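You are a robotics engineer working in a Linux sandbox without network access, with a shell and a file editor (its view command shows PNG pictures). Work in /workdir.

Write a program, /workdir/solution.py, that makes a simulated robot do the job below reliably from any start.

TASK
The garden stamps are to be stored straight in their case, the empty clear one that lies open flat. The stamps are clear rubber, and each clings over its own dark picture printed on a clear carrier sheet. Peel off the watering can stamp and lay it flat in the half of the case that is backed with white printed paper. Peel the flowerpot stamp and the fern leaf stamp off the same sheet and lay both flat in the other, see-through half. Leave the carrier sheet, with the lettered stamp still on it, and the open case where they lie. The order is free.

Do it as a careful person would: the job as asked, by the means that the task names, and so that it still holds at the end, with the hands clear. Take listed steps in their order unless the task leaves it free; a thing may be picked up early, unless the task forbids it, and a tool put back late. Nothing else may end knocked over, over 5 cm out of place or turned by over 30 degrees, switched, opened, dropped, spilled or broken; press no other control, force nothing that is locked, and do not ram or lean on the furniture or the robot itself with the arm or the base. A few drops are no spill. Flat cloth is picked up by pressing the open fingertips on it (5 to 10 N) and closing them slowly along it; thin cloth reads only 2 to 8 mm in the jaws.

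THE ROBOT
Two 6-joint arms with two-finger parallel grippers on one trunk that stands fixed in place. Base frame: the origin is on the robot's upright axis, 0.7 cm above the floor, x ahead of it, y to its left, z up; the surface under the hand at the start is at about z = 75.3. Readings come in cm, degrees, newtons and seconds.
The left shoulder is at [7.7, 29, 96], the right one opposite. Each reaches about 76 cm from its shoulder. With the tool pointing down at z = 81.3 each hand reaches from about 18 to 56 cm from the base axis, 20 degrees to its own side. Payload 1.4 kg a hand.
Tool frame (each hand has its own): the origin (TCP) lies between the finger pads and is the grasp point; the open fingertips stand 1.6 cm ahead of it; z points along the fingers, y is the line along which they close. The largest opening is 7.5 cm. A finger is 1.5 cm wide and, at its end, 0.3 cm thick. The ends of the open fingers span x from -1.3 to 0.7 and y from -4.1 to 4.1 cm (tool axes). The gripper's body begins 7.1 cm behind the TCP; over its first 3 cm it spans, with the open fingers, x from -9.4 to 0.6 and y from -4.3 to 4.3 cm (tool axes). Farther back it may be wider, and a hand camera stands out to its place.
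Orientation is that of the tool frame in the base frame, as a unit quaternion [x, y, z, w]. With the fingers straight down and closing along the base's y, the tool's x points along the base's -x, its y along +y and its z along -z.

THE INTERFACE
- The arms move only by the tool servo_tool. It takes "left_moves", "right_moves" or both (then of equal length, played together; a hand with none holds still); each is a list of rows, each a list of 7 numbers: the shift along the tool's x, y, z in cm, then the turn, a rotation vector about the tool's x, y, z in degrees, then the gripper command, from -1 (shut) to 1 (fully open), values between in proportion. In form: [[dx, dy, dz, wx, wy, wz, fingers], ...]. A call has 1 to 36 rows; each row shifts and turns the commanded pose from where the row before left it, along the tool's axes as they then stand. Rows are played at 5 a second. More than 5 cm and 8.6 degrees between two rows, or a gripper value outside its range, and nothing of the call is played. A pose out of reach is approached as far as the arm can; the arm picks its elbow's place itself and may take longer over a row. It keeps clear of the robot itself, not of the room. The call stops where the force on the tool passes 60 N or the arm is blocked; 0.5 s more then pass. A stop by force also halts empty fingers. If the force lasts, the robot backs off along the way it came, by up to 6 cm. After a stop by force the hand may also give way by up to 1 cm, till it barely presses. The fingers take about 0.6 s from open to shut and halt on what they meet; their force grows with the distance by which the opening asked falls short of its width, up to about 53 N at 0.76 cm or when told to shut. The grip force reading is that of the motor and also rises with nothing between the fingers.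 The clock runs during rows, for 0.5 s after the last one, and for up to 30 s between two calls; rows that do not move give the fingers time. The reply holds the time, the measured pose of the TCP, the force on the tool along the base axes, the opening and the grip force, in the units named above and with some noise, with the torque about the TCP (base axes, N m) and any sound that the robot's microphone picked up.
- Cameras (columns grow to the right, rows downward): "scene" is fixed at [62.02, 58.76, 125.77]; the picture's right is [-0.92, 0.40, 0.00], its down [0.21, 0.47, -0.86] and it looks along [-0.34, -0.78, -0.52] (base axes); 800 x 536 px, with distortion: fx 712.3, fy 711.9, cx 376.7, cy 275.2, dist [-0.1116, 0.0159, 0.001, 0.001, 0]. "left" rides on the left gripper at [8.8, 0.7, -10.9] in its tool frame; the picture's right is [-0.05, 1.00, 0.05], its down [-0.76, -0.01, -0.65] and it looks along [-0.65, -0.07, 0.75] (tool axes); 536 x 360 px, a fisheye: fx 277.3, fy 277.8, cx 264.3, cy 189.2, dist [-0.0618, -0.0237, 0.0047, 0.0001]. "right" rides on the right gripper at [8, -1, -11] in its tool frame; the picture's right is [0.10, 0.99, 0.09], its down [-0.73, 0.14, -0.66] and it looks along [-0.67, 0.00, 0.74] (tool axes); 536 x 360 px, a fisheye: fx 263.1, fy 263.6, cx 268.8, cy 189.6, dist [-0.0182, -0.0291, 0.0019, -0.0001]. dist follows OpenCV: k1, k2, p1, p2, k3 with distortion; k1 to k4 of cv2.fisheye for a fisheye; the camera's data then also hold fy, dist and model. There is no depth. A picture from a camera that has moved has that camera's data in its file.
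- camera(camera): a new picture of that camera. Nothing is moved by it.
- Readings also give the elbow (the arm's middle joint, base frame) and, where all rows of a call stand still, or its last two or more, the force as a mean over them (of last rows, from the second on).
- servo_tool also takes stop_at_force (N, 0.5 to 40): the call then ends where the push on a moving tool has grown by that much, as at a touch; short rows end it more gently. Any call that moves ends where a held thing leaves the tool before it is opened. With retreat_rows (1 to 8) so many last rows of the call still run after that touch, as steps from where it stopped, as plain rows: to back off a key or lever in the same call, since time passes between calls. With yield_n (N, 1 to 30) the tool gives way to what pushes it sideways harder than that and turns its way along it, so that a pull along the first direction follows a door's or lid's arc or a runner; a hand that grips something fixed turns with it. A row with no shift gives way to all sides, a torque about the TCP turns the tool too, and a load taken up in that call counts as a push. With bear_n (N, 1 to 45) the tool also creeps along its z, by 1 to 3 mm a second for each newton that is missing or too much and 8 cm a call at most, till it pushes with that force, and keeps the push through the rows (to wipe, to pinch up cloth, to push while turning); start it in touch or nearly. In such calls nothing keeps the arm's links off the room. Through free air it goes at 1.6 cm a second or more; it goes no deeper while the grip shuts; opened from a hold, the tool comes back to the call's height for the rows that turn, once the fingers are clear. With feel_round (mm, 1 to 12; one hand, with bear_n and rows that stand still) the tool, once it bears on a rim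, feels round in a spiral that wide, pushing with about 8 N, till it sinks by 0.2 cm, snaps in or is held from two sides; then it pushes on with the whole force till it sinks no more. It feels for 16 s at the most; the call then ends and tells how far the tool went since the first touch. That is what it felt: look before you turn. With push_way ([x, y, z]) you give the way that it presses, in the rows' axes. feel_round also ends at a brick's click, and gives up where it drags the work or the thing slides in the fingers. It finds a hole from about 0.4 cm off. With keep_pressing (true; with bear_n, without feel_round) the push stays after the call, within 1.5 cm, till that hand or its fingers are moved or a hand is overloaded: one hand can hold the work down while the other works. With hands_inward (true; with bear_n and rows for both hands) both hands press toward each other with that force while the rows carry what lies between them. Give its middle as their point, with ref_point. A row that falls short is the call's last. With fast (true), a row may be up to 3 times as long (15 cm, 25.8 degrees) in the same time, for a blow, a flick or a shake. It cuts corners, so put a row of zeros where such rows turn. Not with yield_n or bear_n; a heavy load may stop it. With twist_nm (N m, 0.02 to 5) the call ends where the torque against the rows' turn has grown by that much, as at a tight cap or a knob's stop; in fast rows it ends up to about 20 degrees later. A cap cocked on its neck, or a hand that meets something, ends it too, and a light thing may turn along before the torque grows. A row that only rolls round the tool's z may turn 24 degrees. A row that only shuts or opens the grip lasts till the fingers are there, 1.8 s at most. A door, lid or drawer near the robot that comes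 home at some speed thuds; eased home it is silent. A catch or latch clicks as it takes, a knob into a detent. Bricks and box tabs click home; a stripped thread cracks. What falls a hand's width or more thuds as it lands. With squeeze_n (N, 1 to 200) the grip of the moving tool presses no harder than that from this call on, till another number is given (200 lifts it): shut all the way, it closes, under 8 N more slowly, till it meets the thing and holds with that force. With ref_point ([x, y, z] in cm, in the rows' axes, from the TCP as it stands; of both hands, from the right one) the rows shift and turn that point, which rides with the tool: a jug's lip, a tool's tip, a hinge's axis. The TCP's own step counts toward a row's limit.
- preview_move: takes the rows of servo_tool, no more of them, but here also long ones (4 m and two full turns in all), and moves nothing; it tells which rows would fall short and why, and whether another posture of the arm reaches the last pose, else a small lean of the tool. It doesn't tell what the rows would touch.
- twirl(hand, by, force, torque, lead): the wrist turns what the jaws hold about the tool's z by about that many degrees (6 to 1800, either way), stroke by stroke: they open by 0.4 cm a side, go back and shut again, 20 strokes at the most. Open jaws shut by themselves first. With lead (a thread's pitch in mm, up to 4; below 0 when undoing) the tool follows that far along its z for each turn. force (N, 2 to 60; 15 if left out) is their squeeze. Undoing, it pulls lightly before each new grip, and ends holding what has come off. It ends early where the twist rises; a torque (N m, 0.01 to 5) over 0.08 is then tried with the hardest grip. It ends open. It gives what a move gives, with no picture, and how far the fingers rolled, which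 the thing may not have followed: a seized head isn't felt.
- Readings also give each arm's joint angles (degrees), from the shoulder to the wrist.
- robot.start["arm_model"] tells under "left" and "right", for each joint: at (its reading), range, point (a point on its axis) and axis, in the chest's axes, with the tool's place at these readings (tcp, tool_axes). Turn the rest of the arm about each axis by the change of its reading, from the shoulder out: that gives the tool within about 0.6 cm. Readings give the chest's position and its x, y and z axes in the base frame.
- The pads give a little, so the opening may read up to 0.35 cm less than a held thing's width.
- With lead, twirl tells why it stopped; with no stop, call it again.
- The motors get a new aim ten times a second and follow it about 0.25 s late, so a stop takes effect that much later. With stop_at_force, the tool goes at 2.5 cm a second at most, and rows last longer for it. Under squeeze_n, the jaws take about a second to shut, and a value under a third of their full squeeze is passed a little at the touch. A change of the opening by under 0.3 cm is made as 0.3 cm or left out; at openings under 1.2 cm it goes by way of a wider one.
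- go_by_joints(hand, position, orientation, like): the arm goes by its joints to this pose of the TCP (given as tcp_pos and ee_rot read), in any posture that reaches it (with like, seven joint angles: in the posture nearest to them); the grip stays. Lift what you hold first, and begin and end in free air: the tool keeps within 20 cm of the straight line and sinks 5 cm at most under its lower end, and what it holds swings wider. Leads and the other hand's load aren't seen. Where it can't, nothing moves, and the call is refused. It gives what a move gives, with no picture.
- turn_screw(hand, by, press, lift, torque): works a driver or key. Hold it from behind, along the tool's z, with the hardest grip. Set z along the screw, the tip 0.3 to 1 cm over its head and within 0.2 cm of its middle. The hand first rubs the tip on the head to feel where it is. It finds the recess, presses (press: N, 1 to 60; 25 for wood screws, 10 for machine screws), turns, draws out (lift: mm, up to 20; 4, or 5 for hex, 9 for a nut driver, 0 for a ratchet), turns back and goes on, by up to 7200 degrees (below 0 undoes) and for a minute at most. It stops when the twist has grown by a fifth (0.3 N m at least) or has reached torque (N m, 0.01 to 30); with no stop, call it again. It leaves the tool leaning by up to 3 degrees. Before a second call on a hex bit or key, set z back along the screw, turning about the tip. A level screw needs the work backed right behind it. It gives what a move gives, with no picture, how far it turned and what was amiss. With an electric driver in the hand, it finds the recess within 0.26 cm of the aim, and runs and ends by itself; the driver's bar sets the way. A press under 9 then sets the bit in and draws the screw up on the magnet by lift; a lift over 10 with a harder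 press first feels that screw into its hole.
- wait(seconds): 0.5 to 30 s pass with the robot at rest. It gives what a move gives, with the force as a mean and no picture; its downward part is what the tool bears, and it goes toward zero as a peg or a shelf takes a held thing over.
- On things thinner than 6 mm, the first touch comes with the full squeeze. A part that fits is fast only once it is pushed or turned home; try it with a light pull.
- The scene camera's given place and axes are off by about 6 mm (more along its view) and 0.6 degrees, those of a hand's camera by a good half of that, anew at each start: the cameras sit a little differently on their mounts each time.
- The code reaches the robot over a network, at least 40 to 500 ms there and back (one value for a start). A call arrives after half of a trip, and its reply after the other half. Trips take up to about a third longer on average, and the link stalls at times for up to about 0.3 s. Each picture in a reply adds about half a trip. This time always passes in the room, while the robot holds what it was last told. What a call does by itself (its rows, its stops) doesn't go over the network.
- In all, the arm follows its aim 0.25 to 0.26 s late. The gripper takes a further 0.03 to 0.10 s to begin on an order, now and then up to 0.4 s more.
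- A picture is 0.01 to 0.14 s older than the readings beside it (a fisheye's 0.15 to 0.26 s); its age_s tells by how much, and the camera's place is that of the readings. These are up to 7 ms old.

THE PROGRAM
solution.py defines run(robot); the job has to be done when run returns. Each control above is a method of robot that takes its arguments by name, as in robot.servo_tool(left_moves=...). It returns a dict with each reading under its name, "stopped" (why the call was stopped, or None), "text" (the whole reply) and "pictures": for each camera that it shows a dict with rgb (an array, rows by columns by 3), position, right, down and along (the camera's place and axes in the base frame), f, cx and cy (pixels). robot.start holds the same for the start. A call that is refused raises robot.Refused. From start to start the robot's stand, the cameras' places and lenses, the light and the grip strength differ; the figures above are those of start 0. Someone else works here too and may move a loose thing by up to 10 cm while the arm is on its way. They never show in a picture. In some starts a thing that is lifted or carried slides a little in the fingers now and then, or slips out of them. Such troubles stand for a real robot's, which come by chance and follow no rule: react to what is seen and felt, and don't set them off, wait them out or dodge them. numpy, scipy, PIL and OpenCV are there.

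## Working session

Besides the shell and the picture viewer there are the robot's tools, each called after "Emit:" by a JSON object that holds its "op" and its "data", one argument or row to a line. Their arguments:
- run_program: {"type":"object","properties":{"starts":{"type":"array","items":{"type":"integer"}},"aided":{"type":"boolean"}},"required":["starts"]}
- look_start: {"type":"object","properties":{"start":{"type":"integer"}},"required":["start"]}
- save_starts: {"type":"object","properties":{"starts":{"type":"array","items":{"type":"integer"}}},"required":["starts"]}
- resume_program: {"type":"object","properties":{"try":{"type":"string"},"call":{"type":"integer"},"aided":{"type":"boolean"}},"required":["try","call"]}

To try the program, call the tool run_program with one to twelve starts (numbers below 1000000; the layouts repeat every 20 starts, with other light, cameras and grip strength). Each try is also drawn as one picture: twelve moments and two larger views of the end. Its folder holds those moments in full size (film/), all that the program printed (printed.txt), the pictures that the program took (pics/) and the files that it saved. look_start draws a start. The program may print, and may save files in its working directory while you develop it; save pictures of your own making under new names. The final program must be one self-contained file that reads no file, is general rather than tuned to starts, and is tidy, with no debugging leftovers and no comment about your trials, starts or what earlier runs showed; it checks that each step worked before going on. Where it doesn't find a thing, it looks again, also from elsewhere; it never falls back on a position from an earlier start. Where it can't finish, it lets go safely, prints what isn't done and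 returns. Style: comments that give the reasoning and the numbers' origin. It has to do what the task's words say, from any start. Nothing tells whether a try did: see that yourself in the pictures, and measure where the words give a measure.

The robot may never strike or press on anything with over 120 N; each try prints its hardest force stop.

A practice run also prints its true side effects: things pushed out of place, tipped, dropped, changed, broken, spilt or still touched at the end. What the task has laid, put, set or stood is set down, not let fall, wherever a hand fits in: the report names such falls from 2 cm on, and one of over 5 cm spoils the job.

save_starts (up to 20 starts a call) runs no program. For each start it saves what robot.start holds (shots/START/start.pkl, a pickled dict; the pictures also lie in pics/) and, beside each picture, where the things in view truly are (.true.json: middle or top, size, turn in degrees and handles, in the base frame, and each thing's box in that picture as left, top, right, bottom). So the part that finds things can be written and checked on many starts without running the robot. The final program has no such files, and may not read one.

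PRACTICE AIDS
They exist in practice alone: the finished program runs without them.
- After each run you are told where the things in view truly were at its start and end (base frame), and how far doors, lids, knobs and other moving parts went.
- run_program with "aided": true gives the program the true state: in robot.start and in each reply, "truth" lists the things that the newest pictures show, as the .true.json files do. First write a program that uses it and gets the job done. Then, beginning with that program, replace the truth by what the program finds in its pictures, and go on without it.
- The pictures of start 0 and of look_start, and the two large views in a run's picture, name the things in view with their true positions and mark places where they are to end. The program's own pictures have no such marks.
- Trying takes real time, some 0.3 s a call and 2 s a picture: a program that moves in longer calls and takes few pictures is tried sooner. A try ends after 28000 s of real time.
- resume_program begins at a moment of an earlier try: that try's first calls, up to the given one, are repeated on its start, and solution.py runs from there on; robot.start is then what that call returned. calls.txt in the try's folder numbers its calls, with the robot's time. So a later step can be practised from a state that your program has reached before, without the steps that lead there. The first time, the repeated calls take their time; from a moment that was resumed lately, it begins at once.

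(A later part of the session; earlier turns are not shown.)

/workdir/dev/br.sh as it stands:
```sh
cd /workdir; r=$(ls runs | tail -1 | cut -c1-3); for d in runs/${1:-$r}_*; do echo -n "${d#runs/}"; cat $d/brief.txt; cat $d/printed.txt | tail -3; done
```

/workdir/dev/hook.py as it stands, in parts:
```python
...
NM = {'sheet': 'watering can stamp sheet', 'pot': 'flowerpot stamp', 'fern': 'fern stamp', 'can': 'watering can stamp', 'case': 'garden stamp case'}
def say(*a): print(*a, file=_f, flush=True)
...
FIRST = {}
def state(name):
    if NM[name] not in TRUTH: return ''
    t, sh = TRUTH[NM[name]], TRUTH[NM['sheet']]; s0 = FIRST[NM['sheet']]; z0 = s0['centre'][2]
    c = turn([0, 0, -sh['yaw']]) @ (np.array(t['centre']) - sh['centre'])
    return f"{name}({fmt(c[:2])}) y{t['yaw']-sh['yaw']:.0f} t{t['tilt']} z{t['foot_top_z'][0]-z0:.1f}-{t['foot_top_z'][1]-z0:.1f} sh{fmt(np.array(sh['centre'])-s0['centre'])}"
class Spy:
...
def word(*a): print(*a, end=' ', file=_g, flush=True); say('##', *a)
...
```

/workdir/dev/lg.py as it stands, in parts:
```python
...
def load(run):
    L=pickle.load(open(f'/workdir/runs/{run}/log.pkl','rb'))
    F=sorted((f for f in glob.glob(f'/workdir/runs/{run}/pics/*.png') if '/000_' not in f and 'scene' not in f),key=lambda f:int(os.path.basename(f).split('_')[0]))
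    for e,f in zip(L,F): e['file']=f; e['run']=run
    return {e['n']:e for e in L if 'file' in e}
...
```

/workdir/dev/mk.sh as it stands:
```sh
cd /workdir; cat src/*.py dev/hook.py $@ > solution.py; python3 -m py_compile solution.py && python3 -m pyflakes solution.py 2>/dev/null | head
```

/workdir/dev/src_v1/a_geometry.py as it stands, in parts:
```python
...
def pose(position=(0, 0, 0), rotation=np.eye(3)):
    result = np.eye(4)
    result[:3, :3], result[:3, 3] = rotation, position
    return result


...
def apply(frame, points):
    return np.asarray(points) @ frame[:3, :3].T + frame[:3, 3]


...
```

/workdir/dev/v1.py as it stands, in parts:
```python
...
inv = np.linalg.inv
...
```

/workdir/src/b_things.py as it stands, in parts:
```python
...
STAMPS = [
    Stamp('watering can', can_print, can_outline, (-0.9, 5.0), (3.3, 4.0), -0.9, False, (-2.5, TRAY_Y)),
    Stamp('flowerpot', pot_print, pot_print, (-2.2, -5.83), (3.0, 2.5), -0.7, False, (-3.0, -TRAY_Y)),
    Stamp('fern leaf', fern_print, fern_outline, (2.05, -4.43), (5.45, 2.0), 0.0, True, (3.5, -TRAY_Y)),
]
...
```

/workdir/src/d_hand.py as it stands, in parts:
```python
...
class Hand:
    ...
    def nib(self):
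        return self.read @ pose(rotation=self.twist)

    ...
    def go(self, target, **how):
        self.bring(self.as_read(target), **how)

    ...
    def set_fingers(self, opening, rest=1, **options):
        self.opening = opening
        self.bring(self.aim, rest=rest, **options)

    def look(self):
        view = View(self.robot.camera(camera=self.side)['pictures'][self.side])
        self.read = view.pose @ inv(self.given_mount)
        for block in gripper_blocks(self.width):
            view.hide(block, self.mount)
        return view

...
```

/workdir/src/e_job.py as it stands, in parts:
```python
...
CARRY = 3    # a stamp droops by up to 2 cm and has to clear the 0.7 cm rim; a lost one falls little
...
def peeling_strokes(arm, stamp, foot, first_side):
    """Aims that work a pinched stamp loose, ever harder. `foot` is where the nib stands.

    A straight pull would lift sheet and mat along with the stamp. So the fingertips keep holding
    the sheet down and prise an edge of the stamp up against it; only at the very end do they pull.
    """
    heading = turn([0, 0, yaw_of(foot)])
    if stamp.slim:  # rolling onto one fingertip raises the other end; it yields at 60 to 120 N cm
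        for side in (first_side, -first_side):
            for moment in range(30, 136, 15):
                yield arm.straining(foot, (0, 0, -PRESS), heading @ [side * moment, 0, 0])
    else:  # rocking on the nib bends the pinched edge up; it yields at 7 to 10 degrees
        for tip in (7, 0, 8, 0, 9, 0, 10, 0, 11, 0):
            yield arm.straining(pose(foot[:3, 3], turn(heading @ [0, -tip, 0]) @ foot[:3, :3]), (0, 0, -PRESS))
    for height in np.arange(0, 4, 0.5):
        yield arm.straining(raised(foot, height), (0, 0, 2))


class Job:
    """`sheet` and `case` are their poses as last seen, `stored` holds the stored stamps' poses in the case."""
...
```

Emit:
{"op": "run_program", "data": {
  "starts": [24,38,35,22],
  "aided": true
}}

```text
start 24: the program ran to its end; ended at 436 s after 348 calls; force stops 0; side effects: none; picture: runs/026_start24/film.png
truly, at the start (base frame, cm): watering can stamp middle [60.1, 10.0, 77.3], turned 6.0 degrees; garden stamp case cover tray top [42.2, 10.0, 77.2], turned -84.0 degrees; flowerpot stamp middle [59.3, -1.0, 77.3], turned 6.0 degrees; garden stamp case base tray top [43.8, -4.8, 77.2], turned -84.0 degrees; fern stamp middle [63.4, 0.9, 77.3], turned 6.0 degrees; garden stamp case lid middle [42.2, 10.6, 77.2], turned to 90.0 degrees (shut 0.0, open 90.0); garden stamp case middle [43.8, -4.9, 77.3], turned -84.0 degrees; garden stamp case sleeve middle [42.2, 10.2, 77.0], turned to -0.0 degrees (shut 0.0, open 5.0); garden stamp case spine middle [43.0, 2.7, 77.1], turned to 90.0 degrees (shut 0.0, open 90.0); thank-you stamp middle [60.8, 5.6, 77.3], turned 6.0 degrees; watering can stamp sheet middle [60.9, 5.0, 77.2], turned 6.0 degrees; cardstock sheet middle [63.2, 30.4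, 77.0], its own corners [[53.9, 36.3, 77.0], [54.5, 23.6, 77.0], [72.6, 24.6, 77.0], [71.9, 37.2, 77.0]], 100% lying open; cardstock sheet middle [62.1, 45.9, 77.0], its own corners [[52.2, 50.9, 77.0], [54.0, 38.3, 77.0], [71.9, 40.9, 77.0], [70.2, 53.4, 77.0]], 100% lying open
truly, at the end (base frame, cm): watering can stamp middle [42.4, 10.6, 77.4], turned 2.0 degrees; garden stamp case cover tray top [42.5, 10.6, 77.3], turned -85.0 degrees; flowerpot stamp middle [41.1, -4.8, 77.4], turned 3.0 degrees; garden stamp case base tray top [43.8, -4.2, 77.2], turned -85.0 degrees; fern stamp middle [46.9, -4.1, 77.4], turned 4.0 degrees; garden stamp case lid middle [42.4, 11.3, 77.2], turned to 90.0 degrees (shut 0.0, open 90.0); garden stamp case sleeve middle [42.5, 10.8, 77.0], turned to -0.0 degrees (shut 0.0, open 5.0); garden stamp case middle [43.8, -4.3, 77.3], turned -85.0 degrees; garden stamp case spine middle [43.1, 3.3, 77.1], turned to 90.0 degrees (shut 0.0, open 90.0); cardstock sheet middle [63.2, 30.4, 77.0], its own corners [[53.9, 36.3, 77.0], [54.5, 23.6, 77.0], [72.6, 24.6, 77.0], [71.9, 37.2, 77.0]], 100% lying open; cardstock sheet middle [62.1, 45.9, 77.0], its own corners [[52.2, 50.9, 77.0], [54.0, 38.3, 77.0], [71.9, 40.9, 77.0], [70.2, 53.4, 77.0]], 100% lying open; thank-you stamp middle [60.7, 5.7, 77.4], turned 6.0 degrees; watering can stamp sheet middle [60.7, 5.1, 77.2], turned 6.0 degrees
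truly, parts that move: garden stamp case lid turns from 0 (shut) to 90 (open) degrees: 90 at the start, 90 to 90 on the way, 90 at the end; garden stamp case sleeve turns from 0 (shut) to 5 (open) degrees: -0 at the start, -0 to -0 on the way, -0 at the end; garden stamp case spine turns from 0 (shut) to 90 (open) degrees: 90 at the start, 90 to 90 on the way, 90 at the end; tea stamp case spine turns from 0 (shut) to 90 (open) degrees: -0 at the start, -0 to -0 on the way, -0 at the end; butterfly stamp case spine turns from 0 (shut) to 90 (open) degrees: 0 at the start, 0 to 0 on the way, 0 at the end; tea stamp case sleeve turns from 0 (shut) to 5 (open) degrees: -0 at the start, -0 to -0 on the way, -0 at the end

start 38: the program ran to its end; ended at 339 s after 266 calls; force stops 0; side effects: none; picture: runs/026_start38/film.png
truly, at the start (base frame, cm): watering can stamp middle [48.4, 2.5, 77.1], turned 6.0 degrees; garden stamp case cover tray top [30.6, 2.7, 77.1], turned -84.0 degrees; flowerpot stamp middle [47.6, -8.4, 77.1], turned 6.0 degrees; garden stamp case base tray top [32.0, -12.2, 77.1], turned -84.0 degrees; fern stamp middle [51.6, -6.6, 77.1], turned 6.0 degrees; garden stamp case middle [32.1, -12.3, 77.1], turned -84.0 degrees; cardstock sheet middle [50.6, 38.4, 76.8], its own corners [[40.8, 43.5, 76.8], [42.5, 30.9, 76.8], [60.4, 33.3, 76.8], [58.7, 45.9, 76.8]], 100% lying open; garden stamp case spine middle [31.3, -4.7, 76.9], turned to 90.0 degrees (shut 0.0, open 90.0); garden stamp case sleeve middle [30.5, 2.8, 76.8], turned to -0.0 degrees (shut 0.0, open 5.0); garden stamp case lid middle [30.5, 3.3, 77.0], turned to 90.0 degrees (shut 0.0, open 90.0); watering can stamp sheet middle [49.2, -2.4, 77.0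], turned 6.0 degrees; thank-you stamp middle [49.1, -1.8, 77.1], turned 6.0 degrees; cardstock sheet middle [51.6, 23.0, 76.8], its own corners [[42.3, 28.9, 76.8], [42.9, 16.2, 76.8], [61.0, 17.0, 76.8], [60.4, 29.7, 76.8]], 100% lying open; tea label middle [66.7, 47.3, 76.8], turned -78.0 degrees; months label middle [69.3, 47.8, 76.8], turned -78.0 degrees; label liner middle [69.3, 47.8, 76.8], turned -78.0 degrees
truly, at the end (base frame, cm): watering can stamp middle [29.6, 3.3, 77.2], turned 4.0 degrees; garden stamp case cover tray top [30.6, 2.6, 77.1], turned -84.0 degrees; flowerpot stamp middle [29.9, -12.9, 77.2], turned 6.0 degrees; garden stamp case base tray top [32.0, -12.2, 77.1], turned -84.0 degrees; fern stamp middle [35.5, -12.0, 77.2], turned 4.0 degrees; garden stamp case middle [32.0, -12.3, 77.1], turned -84.0 degrees; cardstock sheet middle [51.6, 23.0, 76.8], its own corners [[42.3, 28.9, 76.8], [42.9, 16.2, 76.8], [61.0, 17.0, 76.8], [60.4, 29.7, 76.8]], 100% lying open; cardstock sheet middle [50.6, 38.4, 76.8], its own corners [[40.8, 43.5, 76.8], [42.5, 30.9, 76.8], [60.4, 33.3, 76.8], [58.7, 45.9, 76.8]], 100% lying open; garden stamp case spine middle [31.3, -4.7, 76.9], turned to 90.0 degrees (shut 0.0, open 90.0); garden stamp case lid middle [30.5, 3.3, 77.0], turned to 90.0 degrees (shut 0.0, open 90.0); garden stamp case sleeve middle [30.5, 2.8, 76.8], turned to -0.0 degrees (shut 0.0, open 5.0); watering can stamp sheet middle [49.4, -0.9, 77.0], turned 4.0 degrees; thank-you stamp middle [49.4, -0.3, 77.2], turned 4.0 degrees; tea stamp case spine middle [69.5, -26.5, 78.1], turned to -0.0 degrees (shut 0.0, open 90.0); grid paper pad middle [63.8, -48.2, 77.2], turned -84.0 degrees; tea stamp case sleeve middle [70.1, -33.2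, 78.8], turned to -0.0 degrees (shut 0.0, open 5.0)
truly, parts that move: garden stamp case spine turns from 0 (shut) to 90 (open) degrees: 90 at the start, 90 to 90 on the way, 90 at the end; garden stamp case sleeve turns from 0 (shut) to 5 (open) degrees: -0 at the start, -0 to -0 on the way, -0 at the end; garden stamp case lid turns from 0 (shut) to 90 (open) degrees: 90 at the start, 90 to 90 on the way, 90 at the end; tea stamp case spine turns from 0 (shut) to 90 (open) degrees: -0 at the start, -0 to -0 on the way, -0 at the end; leaf stamp case spine turns from 0 (shut) to 90 (open) degrees: 0 at the start, 0 to 0 on the way, 0 at the end; butterfly stamp case spine turns from 0 (shut) to 90 (open) degrees: 0 at the start, 0 to 0 on the way, 0 at the end; tea stamp case sleeve turns from 0 (shut) to 5 (open) degrees: -0 at the start, -0 to -0 on the way, -0 at the end

start 35: the program ran to its end; ended at 310 s after 248 calls; force stops 0; side effects: none; picture: runs/026_start35/film.png
truly, at the start (base frame, cm): watering can stamp middle [46.1, -0.2, 76.3], turned 4.0 degrees; garden stamp case cover tray top [28.2, 0.4, 76.2], turned -86.0 degrees; flowerpot stamp middle [45.0, -11.1, 76.3], turned 4.0 degrees; garden stamp case base tray top [29.4, -14.5, 76.2], turned -86.0 degrees; fern stamp middle [49.1, -9.3, 76.3], turned 4.0 degrees; garden stamp case lid middle [28.2, 1.0, 76.2], turned to 90.0 degrees (shut 0.0, open 90.0); garden stamp case sleeve middle [28.2, 0.5, 76.0], turned to -0.0 degrees (shut 0.0, open 5.0); garden stamp case middle [29.4, -14.6, 76.3], turned -86.0 degrees; garden stamp case spine middle [28.8, -7.0, 76.1], turned to 90.0 degrees (shut 0.0, open 90.0); cardstock sheet middle [49.8, 20.2,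 76.0], its own corners [[40.6, 26.3, 76.0], [40.9, 13.6, 76.0], [59.0, 14.0, 76.0], [58.7, 26.7, 76.0]], 100% lying open; thank-you stamp middle [46.7, -4.5, 76.3], turned 4.0 degrees; watering can stamp sheet middle [46.7, -5.1, 76.2], turned 4.0 degrees; cardstock sheet middle [49.1, 35.7, 76.0], its own corners [[39.4, 41.0, 76.0], [40.8, 28.3, 76.0], [58.8, 30.4, 76.0], [57.4, 43.0, 76.0]], 100% lying open; desk mat middle [64.0, -3.8, 76.0], turned -86.0 degrees; tea stamp case spine middle [66.5, -29.7, 77.3], turned to -0.0 degrees (shut 0.0, open 90.0); butterfly stamp case spine middle [71.2, 25.9, 86.2], turned to 0.0 degrees (shut 0.0, open 90.0)
truly, at the end (base frame, cm): watering can stamp middle [27.5, -0.7, 76.4], turned 3.0 degrees; garden stamp case cover tray top [28.2, 0.3, 76.3], turned -86.0 degrees; flowerpot stamp middle [26.9, -15.0, 76.4], turned 5.0 degrees; garden stamp case base tray top [29.3, -14.6, 76.2], turned -86.0 degrees; fern stamp middle [32.8, -14.4, 76.4], turned 5.0 degrees; garden stamp case middle [29.4, -14.7, 76.3], turned -86.0 degrees; cardstock sheet middle [49.1, 35.7, 76.0], its own corners [[39.4, 41.0, 76.0], [40.8, 28.3, 76.0], [58.8, 30.4, 76.0], [57.4, 43.0, 76.0]], 100% lying open; cardstock sheet middle [49.8, 20.2, 76.0], its own corners [[40.6, 26.3, 76.0], [40.9, 13.6, 76.0], [59.0, 14.0, 76.0], [58.7, 26.7, 76.0]], 100% lying open; garden stamp case spine middle [28.8, -7.1, 76.1], turned to 90.0 degrees (shut 0.0, open 90.0); garden stamp case lid middle [28.1, 0.9, 76.2], turned to 90.0 degrees (shut 0.0, open 90.0); garden stamp case sleeve middle [28.2, 0.4, 76.0], turned to -0.0 degrees (shut 0.0, open 5.0); watering can stamp sheet middle [46.8, -4.8, 76.2], turned 4.0 degrees; thank-you stamp middle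 [46.8, -4.3, 76.4], turned 4.0 degrees; tea stamp case spine middle [66.5, -29.7, 77.3], turned to -0.0 degrees (shut 0.0, open 90.0); tea stamp case sleeve middle [67.0, -36.4, 78.0], turned to -0.0 degrees (shut 0.0, open 5.0); tea stamp case lid middle [67.0, -36.9, 77.8], turned to -0.0 degrees (shut 0.0, open 90.0)
truly, parts that move: garden stamp case lid turns from 0 (shut) to 90 (open) degrees: 90 at the start, 90 to 90 on the way, 90 at the end; garden stamp case sleeve turns from 0 (shut) to 5 (open) degrees: -0 at the start, -0 to -0 on the way, -0 at the end; garden stamp case spine turns from 0 (shut) to 90 (open) degrees: 90 at the start, 90 to 90 on the way, 90 at the end; tea stamp case spine turns from 0 (shut) to 90 (open) degrees: -0 at the start, -0 to -0 on the way, -0 at the end; butterfly stamp case spine turns from 0 (shut) to 90 (open) degrees: 0 at the start, 0 to 0 on the way, 0 at the end; leaf stamp case spine turns from 0 (shut) to 90 (open) degrees: 0 at the start, 0 to 0 on the way, 0 at the end; snowflake stamp case spine turns from 0 (shut) to 90 (open) degrees: 0 at the start, 0 to 0 on the way, 0 at the end; tea stamp case sleeve turns from 0 (shut) to 5 (open) degrees: -0 at the start, -0 to -0 on the way, -0 at the end

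start 22: the program ran to its end; ended at 358 s after 270 calls; force stops 0; side effects: none; picture: runs/026_start22/film.png
truly, at the start (base frame, cm): watering can stamp middle [62.1, 8.3, 76.1], turned 5.0 degrees; garden stamp case cover tray top [44.3, 8.8, 76.1], turned -85.0 degrees; flowerpot stamp middle [61.0, -2.6, 76.1], turned 5.0 degrees; garden stamp case base tray top [45.5, -6.1, 76.1], turned -85.0 degrees; fern stamp middle [65.2, -0.9, 76.1], turned 5.0 degrees; garden stamp case middle [45.5, -6.2, 76.1], turned -85.0 degrees; garden stamp case lid middle [44.2, 9.4, 76.0], turned to 90.0 degrees (shut 0.0, open 90.0); garden stamp case sleeve middle [44.3, 8.9, 75.8], turned to -0.0 degrees (shut 0.0, open 5.0); garden stamp case spine middle [44.9, 1.4, 75.9], turned to 90.0 degrees (shut 0.0, open 90.0); watering can stamp sheet middle [62.8, 3.3, 76.0], turned 5.0 degrees; thank-you stamp middle [62.7, 3.9, 76.1], turned 5.0 degrees; cardstock sheet middle [65.8, 28.7, 75.8], its own corners [[56.6, 34.8, 75.8], [56.9, 22.1, 75.8], [75.0, 22.5, 75.8], [74.6, 35.2, 75.8]], 100% lying open
truly, at the end (base frame, cm): watering can stamp middle [44.4, 8.9, 76.2], turned 1.0 degrees; garden stamp case cover tray top [44.0, 8.7, 76.1], turned -86.0 degrees; flowerpot stamp middle [41.9, -6.6, 76.2], turned 4.0 degrees; garden stamp case base tray top [44.9, -6.2, 76.1], turned -86.0 degrees; fern stamp middle [47.8, -6.4, 76.2], turned 2.0 degrees; garden stamp case lid middle [44.0, 9.3, 76.0], turned to 90.0 degrees (shut 0.0, open 90.0); garden stamp case sleeve middle [44.0, 8.8, 75.8], turned to -0.0 degrees (shut 0.0, open 5.0); garden stamp case middle [44.9, -6.3, 76.1], turned -86.0 degrees; garden stamp case spine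 middle [44.5, 1.3, 75.9], turned to 90.0 degrees (shut 0.0, open 90.0); cardstock sheet middle [65.8, 28.7, 75.8], its own corners [[56.6, 34.8, 75.8], [56.9, 22.1, 75.8], [75.0, 22.5, 75.8], [74.6, 35.2, 75.8]], 100% lying open; cardstock sheet middle [65.0, 44.1, 75.8], its own corners [[55.3, 49.4, 75.8], [56.8, 36.8, 75.8], [74.8, 38.9, 75.8], [73.3, 51.5, 75.8]], 100% lying open; thank-you stamp middle [62.8, 4.4, 76.2], turned 4.0 degrees; watering can stamp sheet middle [62.8, 3.8, 76.0], turned 4.0 degrees
truly, parts that move: garden stamp case lid turns from 0 (shut) to 90 (open) degrees: 90 at the start, 90 to 90 on the way, 90 at the end; garden stamp case sleeve turns from 0 (shut) to 5 (open) degrees: -0 at the start, -0 to -0 on the way, -0 at the end; garden stamp case spine turns from 0 (shut) to 90 (open) degrees: 90 at the start, 90 to 90 on the way, 90 at the end; butterfly stamp case spine turns from 0 (shut) to 90 (open) degrees: 0 at the start, 0 to 0 on the way, 0 at the end; tea stamp case spine turns from 0 (shut) to 90 (open) degrees: -0 at the start, -0 to -0 on the way, -0 at the end; tea stamp case sleeve turns from 0 (shut) to 5 (open) degrees: -0 at the start, -0 to -0 on the way, -0 at the end; tea stamp case lid turns from 0 (shut) to 90 (open) degrees: -0 at the start, -0 to -0 on the way, -0 at the end
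```

```bash
cd /workdir && sh dev/br.sh | cut -c1-420
```

```text
026_start22
0 can: cal0.07 | l28 n22 x0.08 w3.33@38 s3 bare z0.6-5.5 C@86 0.65(-0.2,7.7,-0) DONE sh0.0,0.1,0.0 
86 pot: cal0.05 | r32 n26 x0.03 w3.02@125 s3 bare z3.7-5.0 C@174 0.76(-3.1,-7.5,-0) DONE sh0.1,0.1,0.0 
174 fern: | r46 n22 x-0.04 w5.52@207 s5 w3.28@218 bare z1.3-3.3 C@267 0.80(2.6,-8.0,-0) DONE sh0.0,0.5,0.0 
END t0 z0.1-0.4 t0 z0.1-0.4 t0 z0.1-0.3 case -0.6,-0.1,0.0 
 026_start24
0 can: cal0.07 | l21 n78 x-0.13 w3.28@96 s3 LEFT@100:lift_off bare z1.6-4.9 C@143 0.71(-0.3,7.8,-6) DONE sh-0.1,0.0,0.0 
143 pot: cal0.07 | r30 n44 x0.20 w3.02@202 s2 bare z1.5-2.8 C@248 0.74(-3.1,-7.4,-0) DONE sh-0.2,0.1,0.0 
248 fern: | r42 n22 x0.15 w5.51@281 s5 w3.28@293 bare z1.5-3.6 C@345 0.77(2.8,-7.8,-0) DONE sh-0.2,0.1,0.0 
END t0 z0.0-0.3 t0 z0.0-0.3 t0 z0.0-0.3 case 0.0,0.6,0.0 
 026_start35
0 can: cal0.07 | r14 n24 x0.06 w3.34@38 s2 LEFT@41:lift_off bare z1.7-3.6 C@83 0.78(-1.3,6.3,-0) DONE sh0.0,0.0,0.0 
83 pot: | r14 n22 x0.06 w3.0@115 s3 bare z2.2-3.5 C@159 0.67(-2.7,-7.4,-0) DONE sh0.1,0.0,0.0 
159 fern: | r14 n22 x0.10 w5.54@190 s6 w3.48@202 LEFT@203:lift_off bare z2.1-4.0 C@245 0.71(3.2,-7.5,-0) DONE sh0.1,0.3,0.0 
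END t0 z0.0-0.3 t0 z0.0-0.3 t0 z0.0-0.3 case 0.0,-0.1,0.0 
 026_start38
0 can: case0.45 case0.46 cal0.04 | l13 n22 x-0.05 w3.34@43 s11 bare z1.7-3.7 C@95 0.75(-1.9,8.8,-0) DONE sh0.0,0.0,0.0 
95 pot: cal0.05 | r14 n22 x0.04 w3.0@130 s3 bare z3.2-4.5 C@174 0.73(-2.5,-7.7,-0) DONE sh0.0,0.0,0.0 
174 fern: | r14 n24 x0.04 w5.53@209 s6 w3.44@220 bare z2.0-3.9 C@263 0.78(3.3,-7.9,-0) DONE sh0.2,1.5,0.0 
END t0 z0.1-0.4 t0 z0.1-0.4 t0 z0.1-0.4 case -0.1,0.0,0.0 
 
```

```bash
cd /workdir && awk '($1>=10 && $1<=52 && $1+0==$1) || 0' runs/026_start24/say.txt | cut -d' ' -f1,3-7 | head -26; echo;  grep work_loose runs/026_start38/say.txt | head -11 | cut -d' ' -f1,4-12
```

```text
11 hover 57.81,10.96,81.24 a6.0,21.4,0.7 e-0.3,-0.0,-0.8 F5,-3,-1
14 touch_down 57.98,11.00,80.81 a6.3,21.7,0.6 e-0.3,0.1,-0.6 F6,-2,-0
16 touch_down 57.98,10.95,80.03 a6.4,21.4,0.3 e-0.4,0.1,-0.8 F-2,0,-2
18 touch_down 58.39,10.77,80.26 a6.5,22.6,-0.4 e-0.1,-0.0,0.0 F6,-2,-0
20 touch_down 58.12,10.82,79.10 a6.5,21.9,-0.0 e-0.3,0.0,-0.6 F5,-1,-1
22 touch_down 58.23,10.82,78.89 a6.5,22.2,-0.2 e-0.3,0.1,-0.2 F-1,-1,0
24 touch_down 58.75,10.64,79.34 a6.6,23.1,-0.6 e0.2,-0.1,0.7 F-7,3,0
26 touch_down 58.05,10.76,77.45 a6.4,21.8,-0.1 e-0.2,-0.0,-0.6 F14,-6,-1
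28 touch_down 58.33,10.72,78.04 a6.5,22.1,-0.3 e0.0,-0.1,0.4 F-10,4,1
30 touch_down 58.26,10.75,77.60 a6.4,21.7,-0.1 e-0.0,-0.0,0.3 F5,-3,1
32 touch_down 58.34,10.72,77.50 a6.5,22.6,-0.3 e0.0,-0.1,0.6 F-6,2,1
34 touch_down 58.49,10.69,77.36 a6.5,22.6,-0.5 e0.2,-0.1,0.9 F4,-1,2
36 touch_down 58.48,10.67,77.35 a6.5,22.6,-0.5 e0.2,-0.1,1.3 F0,-1,2
38 lift_off 58.50,10.71,77.43 a6.5,22.6,-0.5 e0.0,0.0,0.1 F-12,5,-0
39 lift_off 58.53,10.69,77.98 a6.5,22.7,-0.5 e0.0,0.0,0.2 F-11,4,0
40 stand_on 58.85,10.49,81.21 a6.4,23.2,-0.7 e0.2,-0.0,0.5 F1,0,-0
42 touch_down 57.94,10.77,79.58 a6.4,22.0,-0.0 e-0.1,0.0,-0.5 F7,-3,-1
44 touch_down 58.37,10.67,79.87 a6.5,22.7,-0.4 e0.1,0.0,0.3 F5,-3,1
46 touch_down 58.49,10.65,79.53 a6.5,22.5,-0.3 e0.3,0.0,0.6 F3,-0,1
48 touch_down 57.88,10.84,77.81 a6.3,21.1,0.3 e-0.2,0.2,-0.5 F7,-2,-1
50 touch_down 57.87,10.81,77.47 a6.3,21.4,0.2 e-0.2,0.1,-0.5 F8,-3,-1
52 touch_down 57.91,10.80,77.42 a6.3,21.5,0.0 e-0.1,0.1,-0.1 F8,-2,0

44 46.79,2.35,77.04 a4.0,19.5,-0.6 e1.6,-1.1,2.2 F4,-2,6 w3.34,29 can(-0.3,5.0) y0 t0 z0.0-0.4
45 46.78,2.48,77.03 a4.5,13.7,-0.2 e1.1,-0.8,2.1 F-9,5,5 w3.33,28 can(-0.3,5.0) y0 t0 z0.0-0.4
46 46.75,2.30,77.06 a4.0,20.8,-0.5 e1.6,-1.2,2.2 F7,-5,5 w3.34,29 can(-0.3,5.0) y0 t0 z0.0-0.4
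47 46.77,2.46,77.05 a4.4,13.7,-0.2 e1.1,-0.8,2.1 F-7,5,6 w3.33,28 can(-0.3,5.0) y0 t0 z0.0-0.4
48 46.74,2.28,77.06 a4.0,22.0,-0.7 e1.7,-1.3,2.2 F5,-4,6 w3.34,28 can(-0.3,5.0) y0 t0 z0.0-0.4
49 46.77,2.44,77.06 a4.5,13.8,-0.4 e1.1,-0.9,2.1 F-6,3,5 w3.33,27 can(-0.3,5.0) y0 t0 z0.0-0.4
50 46.74,2.35,77.03 a4.1,22.5,-0.6 e1.7,-1.2,2.2 F3,-3,7 w3.34,28 can(-0.3,5.0) y0 t0 z0.0-0.4
51 46.76,2.45,77.06 a4.5,13.7,-0.4 e1.1,-0.8,2.1 F-7,4,5 w3.33,28 can(-0.3,5.0) y0 t0 z0.0-0.4
52 46.72,2.34,77.04 a4.0,23.9,-0.5 e1.8,-1.3,2.3 F4,-3,7 w3.33,28 can(-0.3,5.0) y0 t0 z0.0-0.4
53 46.70,2.48,77.04 a4.4,13.7,-0.3 e1.0,-0.8,2.1 F-5,3,6 w3.33,27 can(-0.3,5.0) y0 t0 z0.0-0.4
54 46.90,2.30,77.24 a4.4,13.6,-0.4 e0.0,0.0,0.0 F-1,-1,1 w2.45,3 can(-0.2,5.1) y0 t1 z-0.1-1.8
```

```bash
cd /workdir && cat > dev/t23.py <<'E'
exec(open('/workdir/dev/lg.py').read())
import re
for run in sys.argv[1:]:
    L=load(run); S={}
    for l in open(f'runs/{run}/say.txt'):
        m=re.match(r'(\d+) (.) (\w+) (\S+) ',l)
        if m: S[int(m[1])]=(m[2],m[3],np.array([float(x) for x in m[4].split(',')]))
    for side in 'lr':
        d=[(n,L[n]['nib'][:3,3]-S[n-1][2]) for n in L if n-1 in S and S[n-1][0]==side==L[n]['side'][0]]
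        if d:
            a=np.array([norm(x) for n,x in d]); print(run,side,len(a),'moved before picture: median %.2f 90%% %.2f max %.2f'%(np.median(a),np.percentile(a,90),a.max()))
E
python3 dev/t23.py 026_start24 026_start22 026_start35 026_start38; grep " l touch_down" runs/022_start24/say.txt | head -10 | cut -d' ' -f1,4-7
```

```text
026_start24 l 42 moved before picture: median 0.03 90% 0.06 max 0.09
026_start24 r 41 moved before picture: median 0.05 90% 0.07 max 0.19
026_start22 l 16 moved before picture: median 0.03 90% 0.04 max 0.05
026_start22 r 33 moved before picture: median 0.05 90% 0.07 max 0.15
026_start35 r 46 moved before picture: median 0.03 90% 0.06 max 0.10
026_start38 l 18 moved before picture: median 0.03 90% 0.04 max 0.05
026_start38 r 32 moved before picture: median 0.04 90% 0.06 max 0.15
541 54.37,8.55,79.92 a5.8,18.3,0.7 e-0.4,-0.0,-0.8 F9,-6,0
542 54.57,8.61,79.31 a6.3,19.0,0.3 e-0.5,-0.1,-0.8 F11,-6,0
543 54.89,8.71,79.03 a6.5,19.5,-0.1 e-0.3,-0.1,-0.5 F3,-2,0
544 54.71,8.75,78.16 a6.5,19.6,-0.2 e-0.4,-0.1,-0.8 F7,-3,-0
545 54.80,8.73,78.15 a6.6,19.8,-0.1 e-0.3,-0.1,-0.4 F0,-1,-1
546 54.91,8.70,77.86 a6.6,20.0,-0.1 e-0.2,-0.1,-0.3 F3,-2,1
547 54.75,8.77,77.33 a6.5,19.9,-0.1 e-0.3,-0.1,-0.4 F7,-3,-0
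548 54.74,8.77,77.05 a6.6,20.0,-0.1 e-0.3,-0.1,-0.3 F2,-1,-0
549 54.89,8.72,76.99 a6.8,20.3,-0.4 e-0.1,-0.1,0.1 F6,-3,0
565 35.81,9.54,79.00 a0.1,19.9,-0.1 e-0.3,0.1,0.1 F1,-1,1
```

```bash
cd /workdir && python3 - <<'E'
def sub(path, a, b):
    s=open(path).read(); assert s.count(a)==1,(path,a,s.count(a)); open(path,'w').write(s.replace(a,b))
sub('src/e_job.py','(7, 0, 8, 0, 9, 0, 10, 0, 11, 0)','(7, 0, 8, 0, 10, 0, 12, 0)')
E
cat > dev/x6.py <<'E'
# drops each stamp once, part way through the carry
_lay = Job.lay_down; DROPPED = set(); SEED = 0
def lay_down(self, hand, stamp):
    if stamp not in DROPPED:
        DROPPED.add(stamp)
        k = int(abs(FIRST[NM['sheet']]['centre'][1]) * 10) + SEED
        x = [-4.0, -6.8, -9.0, -2.0, -11.5][(k + STAMPS.index(stamp)) % 5]
        a, b = hand.nib[:3, 3], apply(self.case, [*stamp.spot, CARRY])
        xa, xb = apply(inv(self.sheet), a)[0], apply(inv(self.sheet), b)[0]
        s = max((x - xa) / (xb - xa), 0)
        hand.go(pose(a + s * (b - a), hand.nib[:3, :3]), pace=1.5)
        o = hand.opening; hand.set_fingers(hand.load + 1.2, rest=3); hand.set_fingers(o, rest=2)
        hand.look(); word('DROP', *state(Spy.subject).split()[:4], '\n     ')
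    return _lay(self, hand, stamp)
Job.lay_down = lay_down
E
sh dev/mk.sh dev/x6.py
```

```text
(no output)
```

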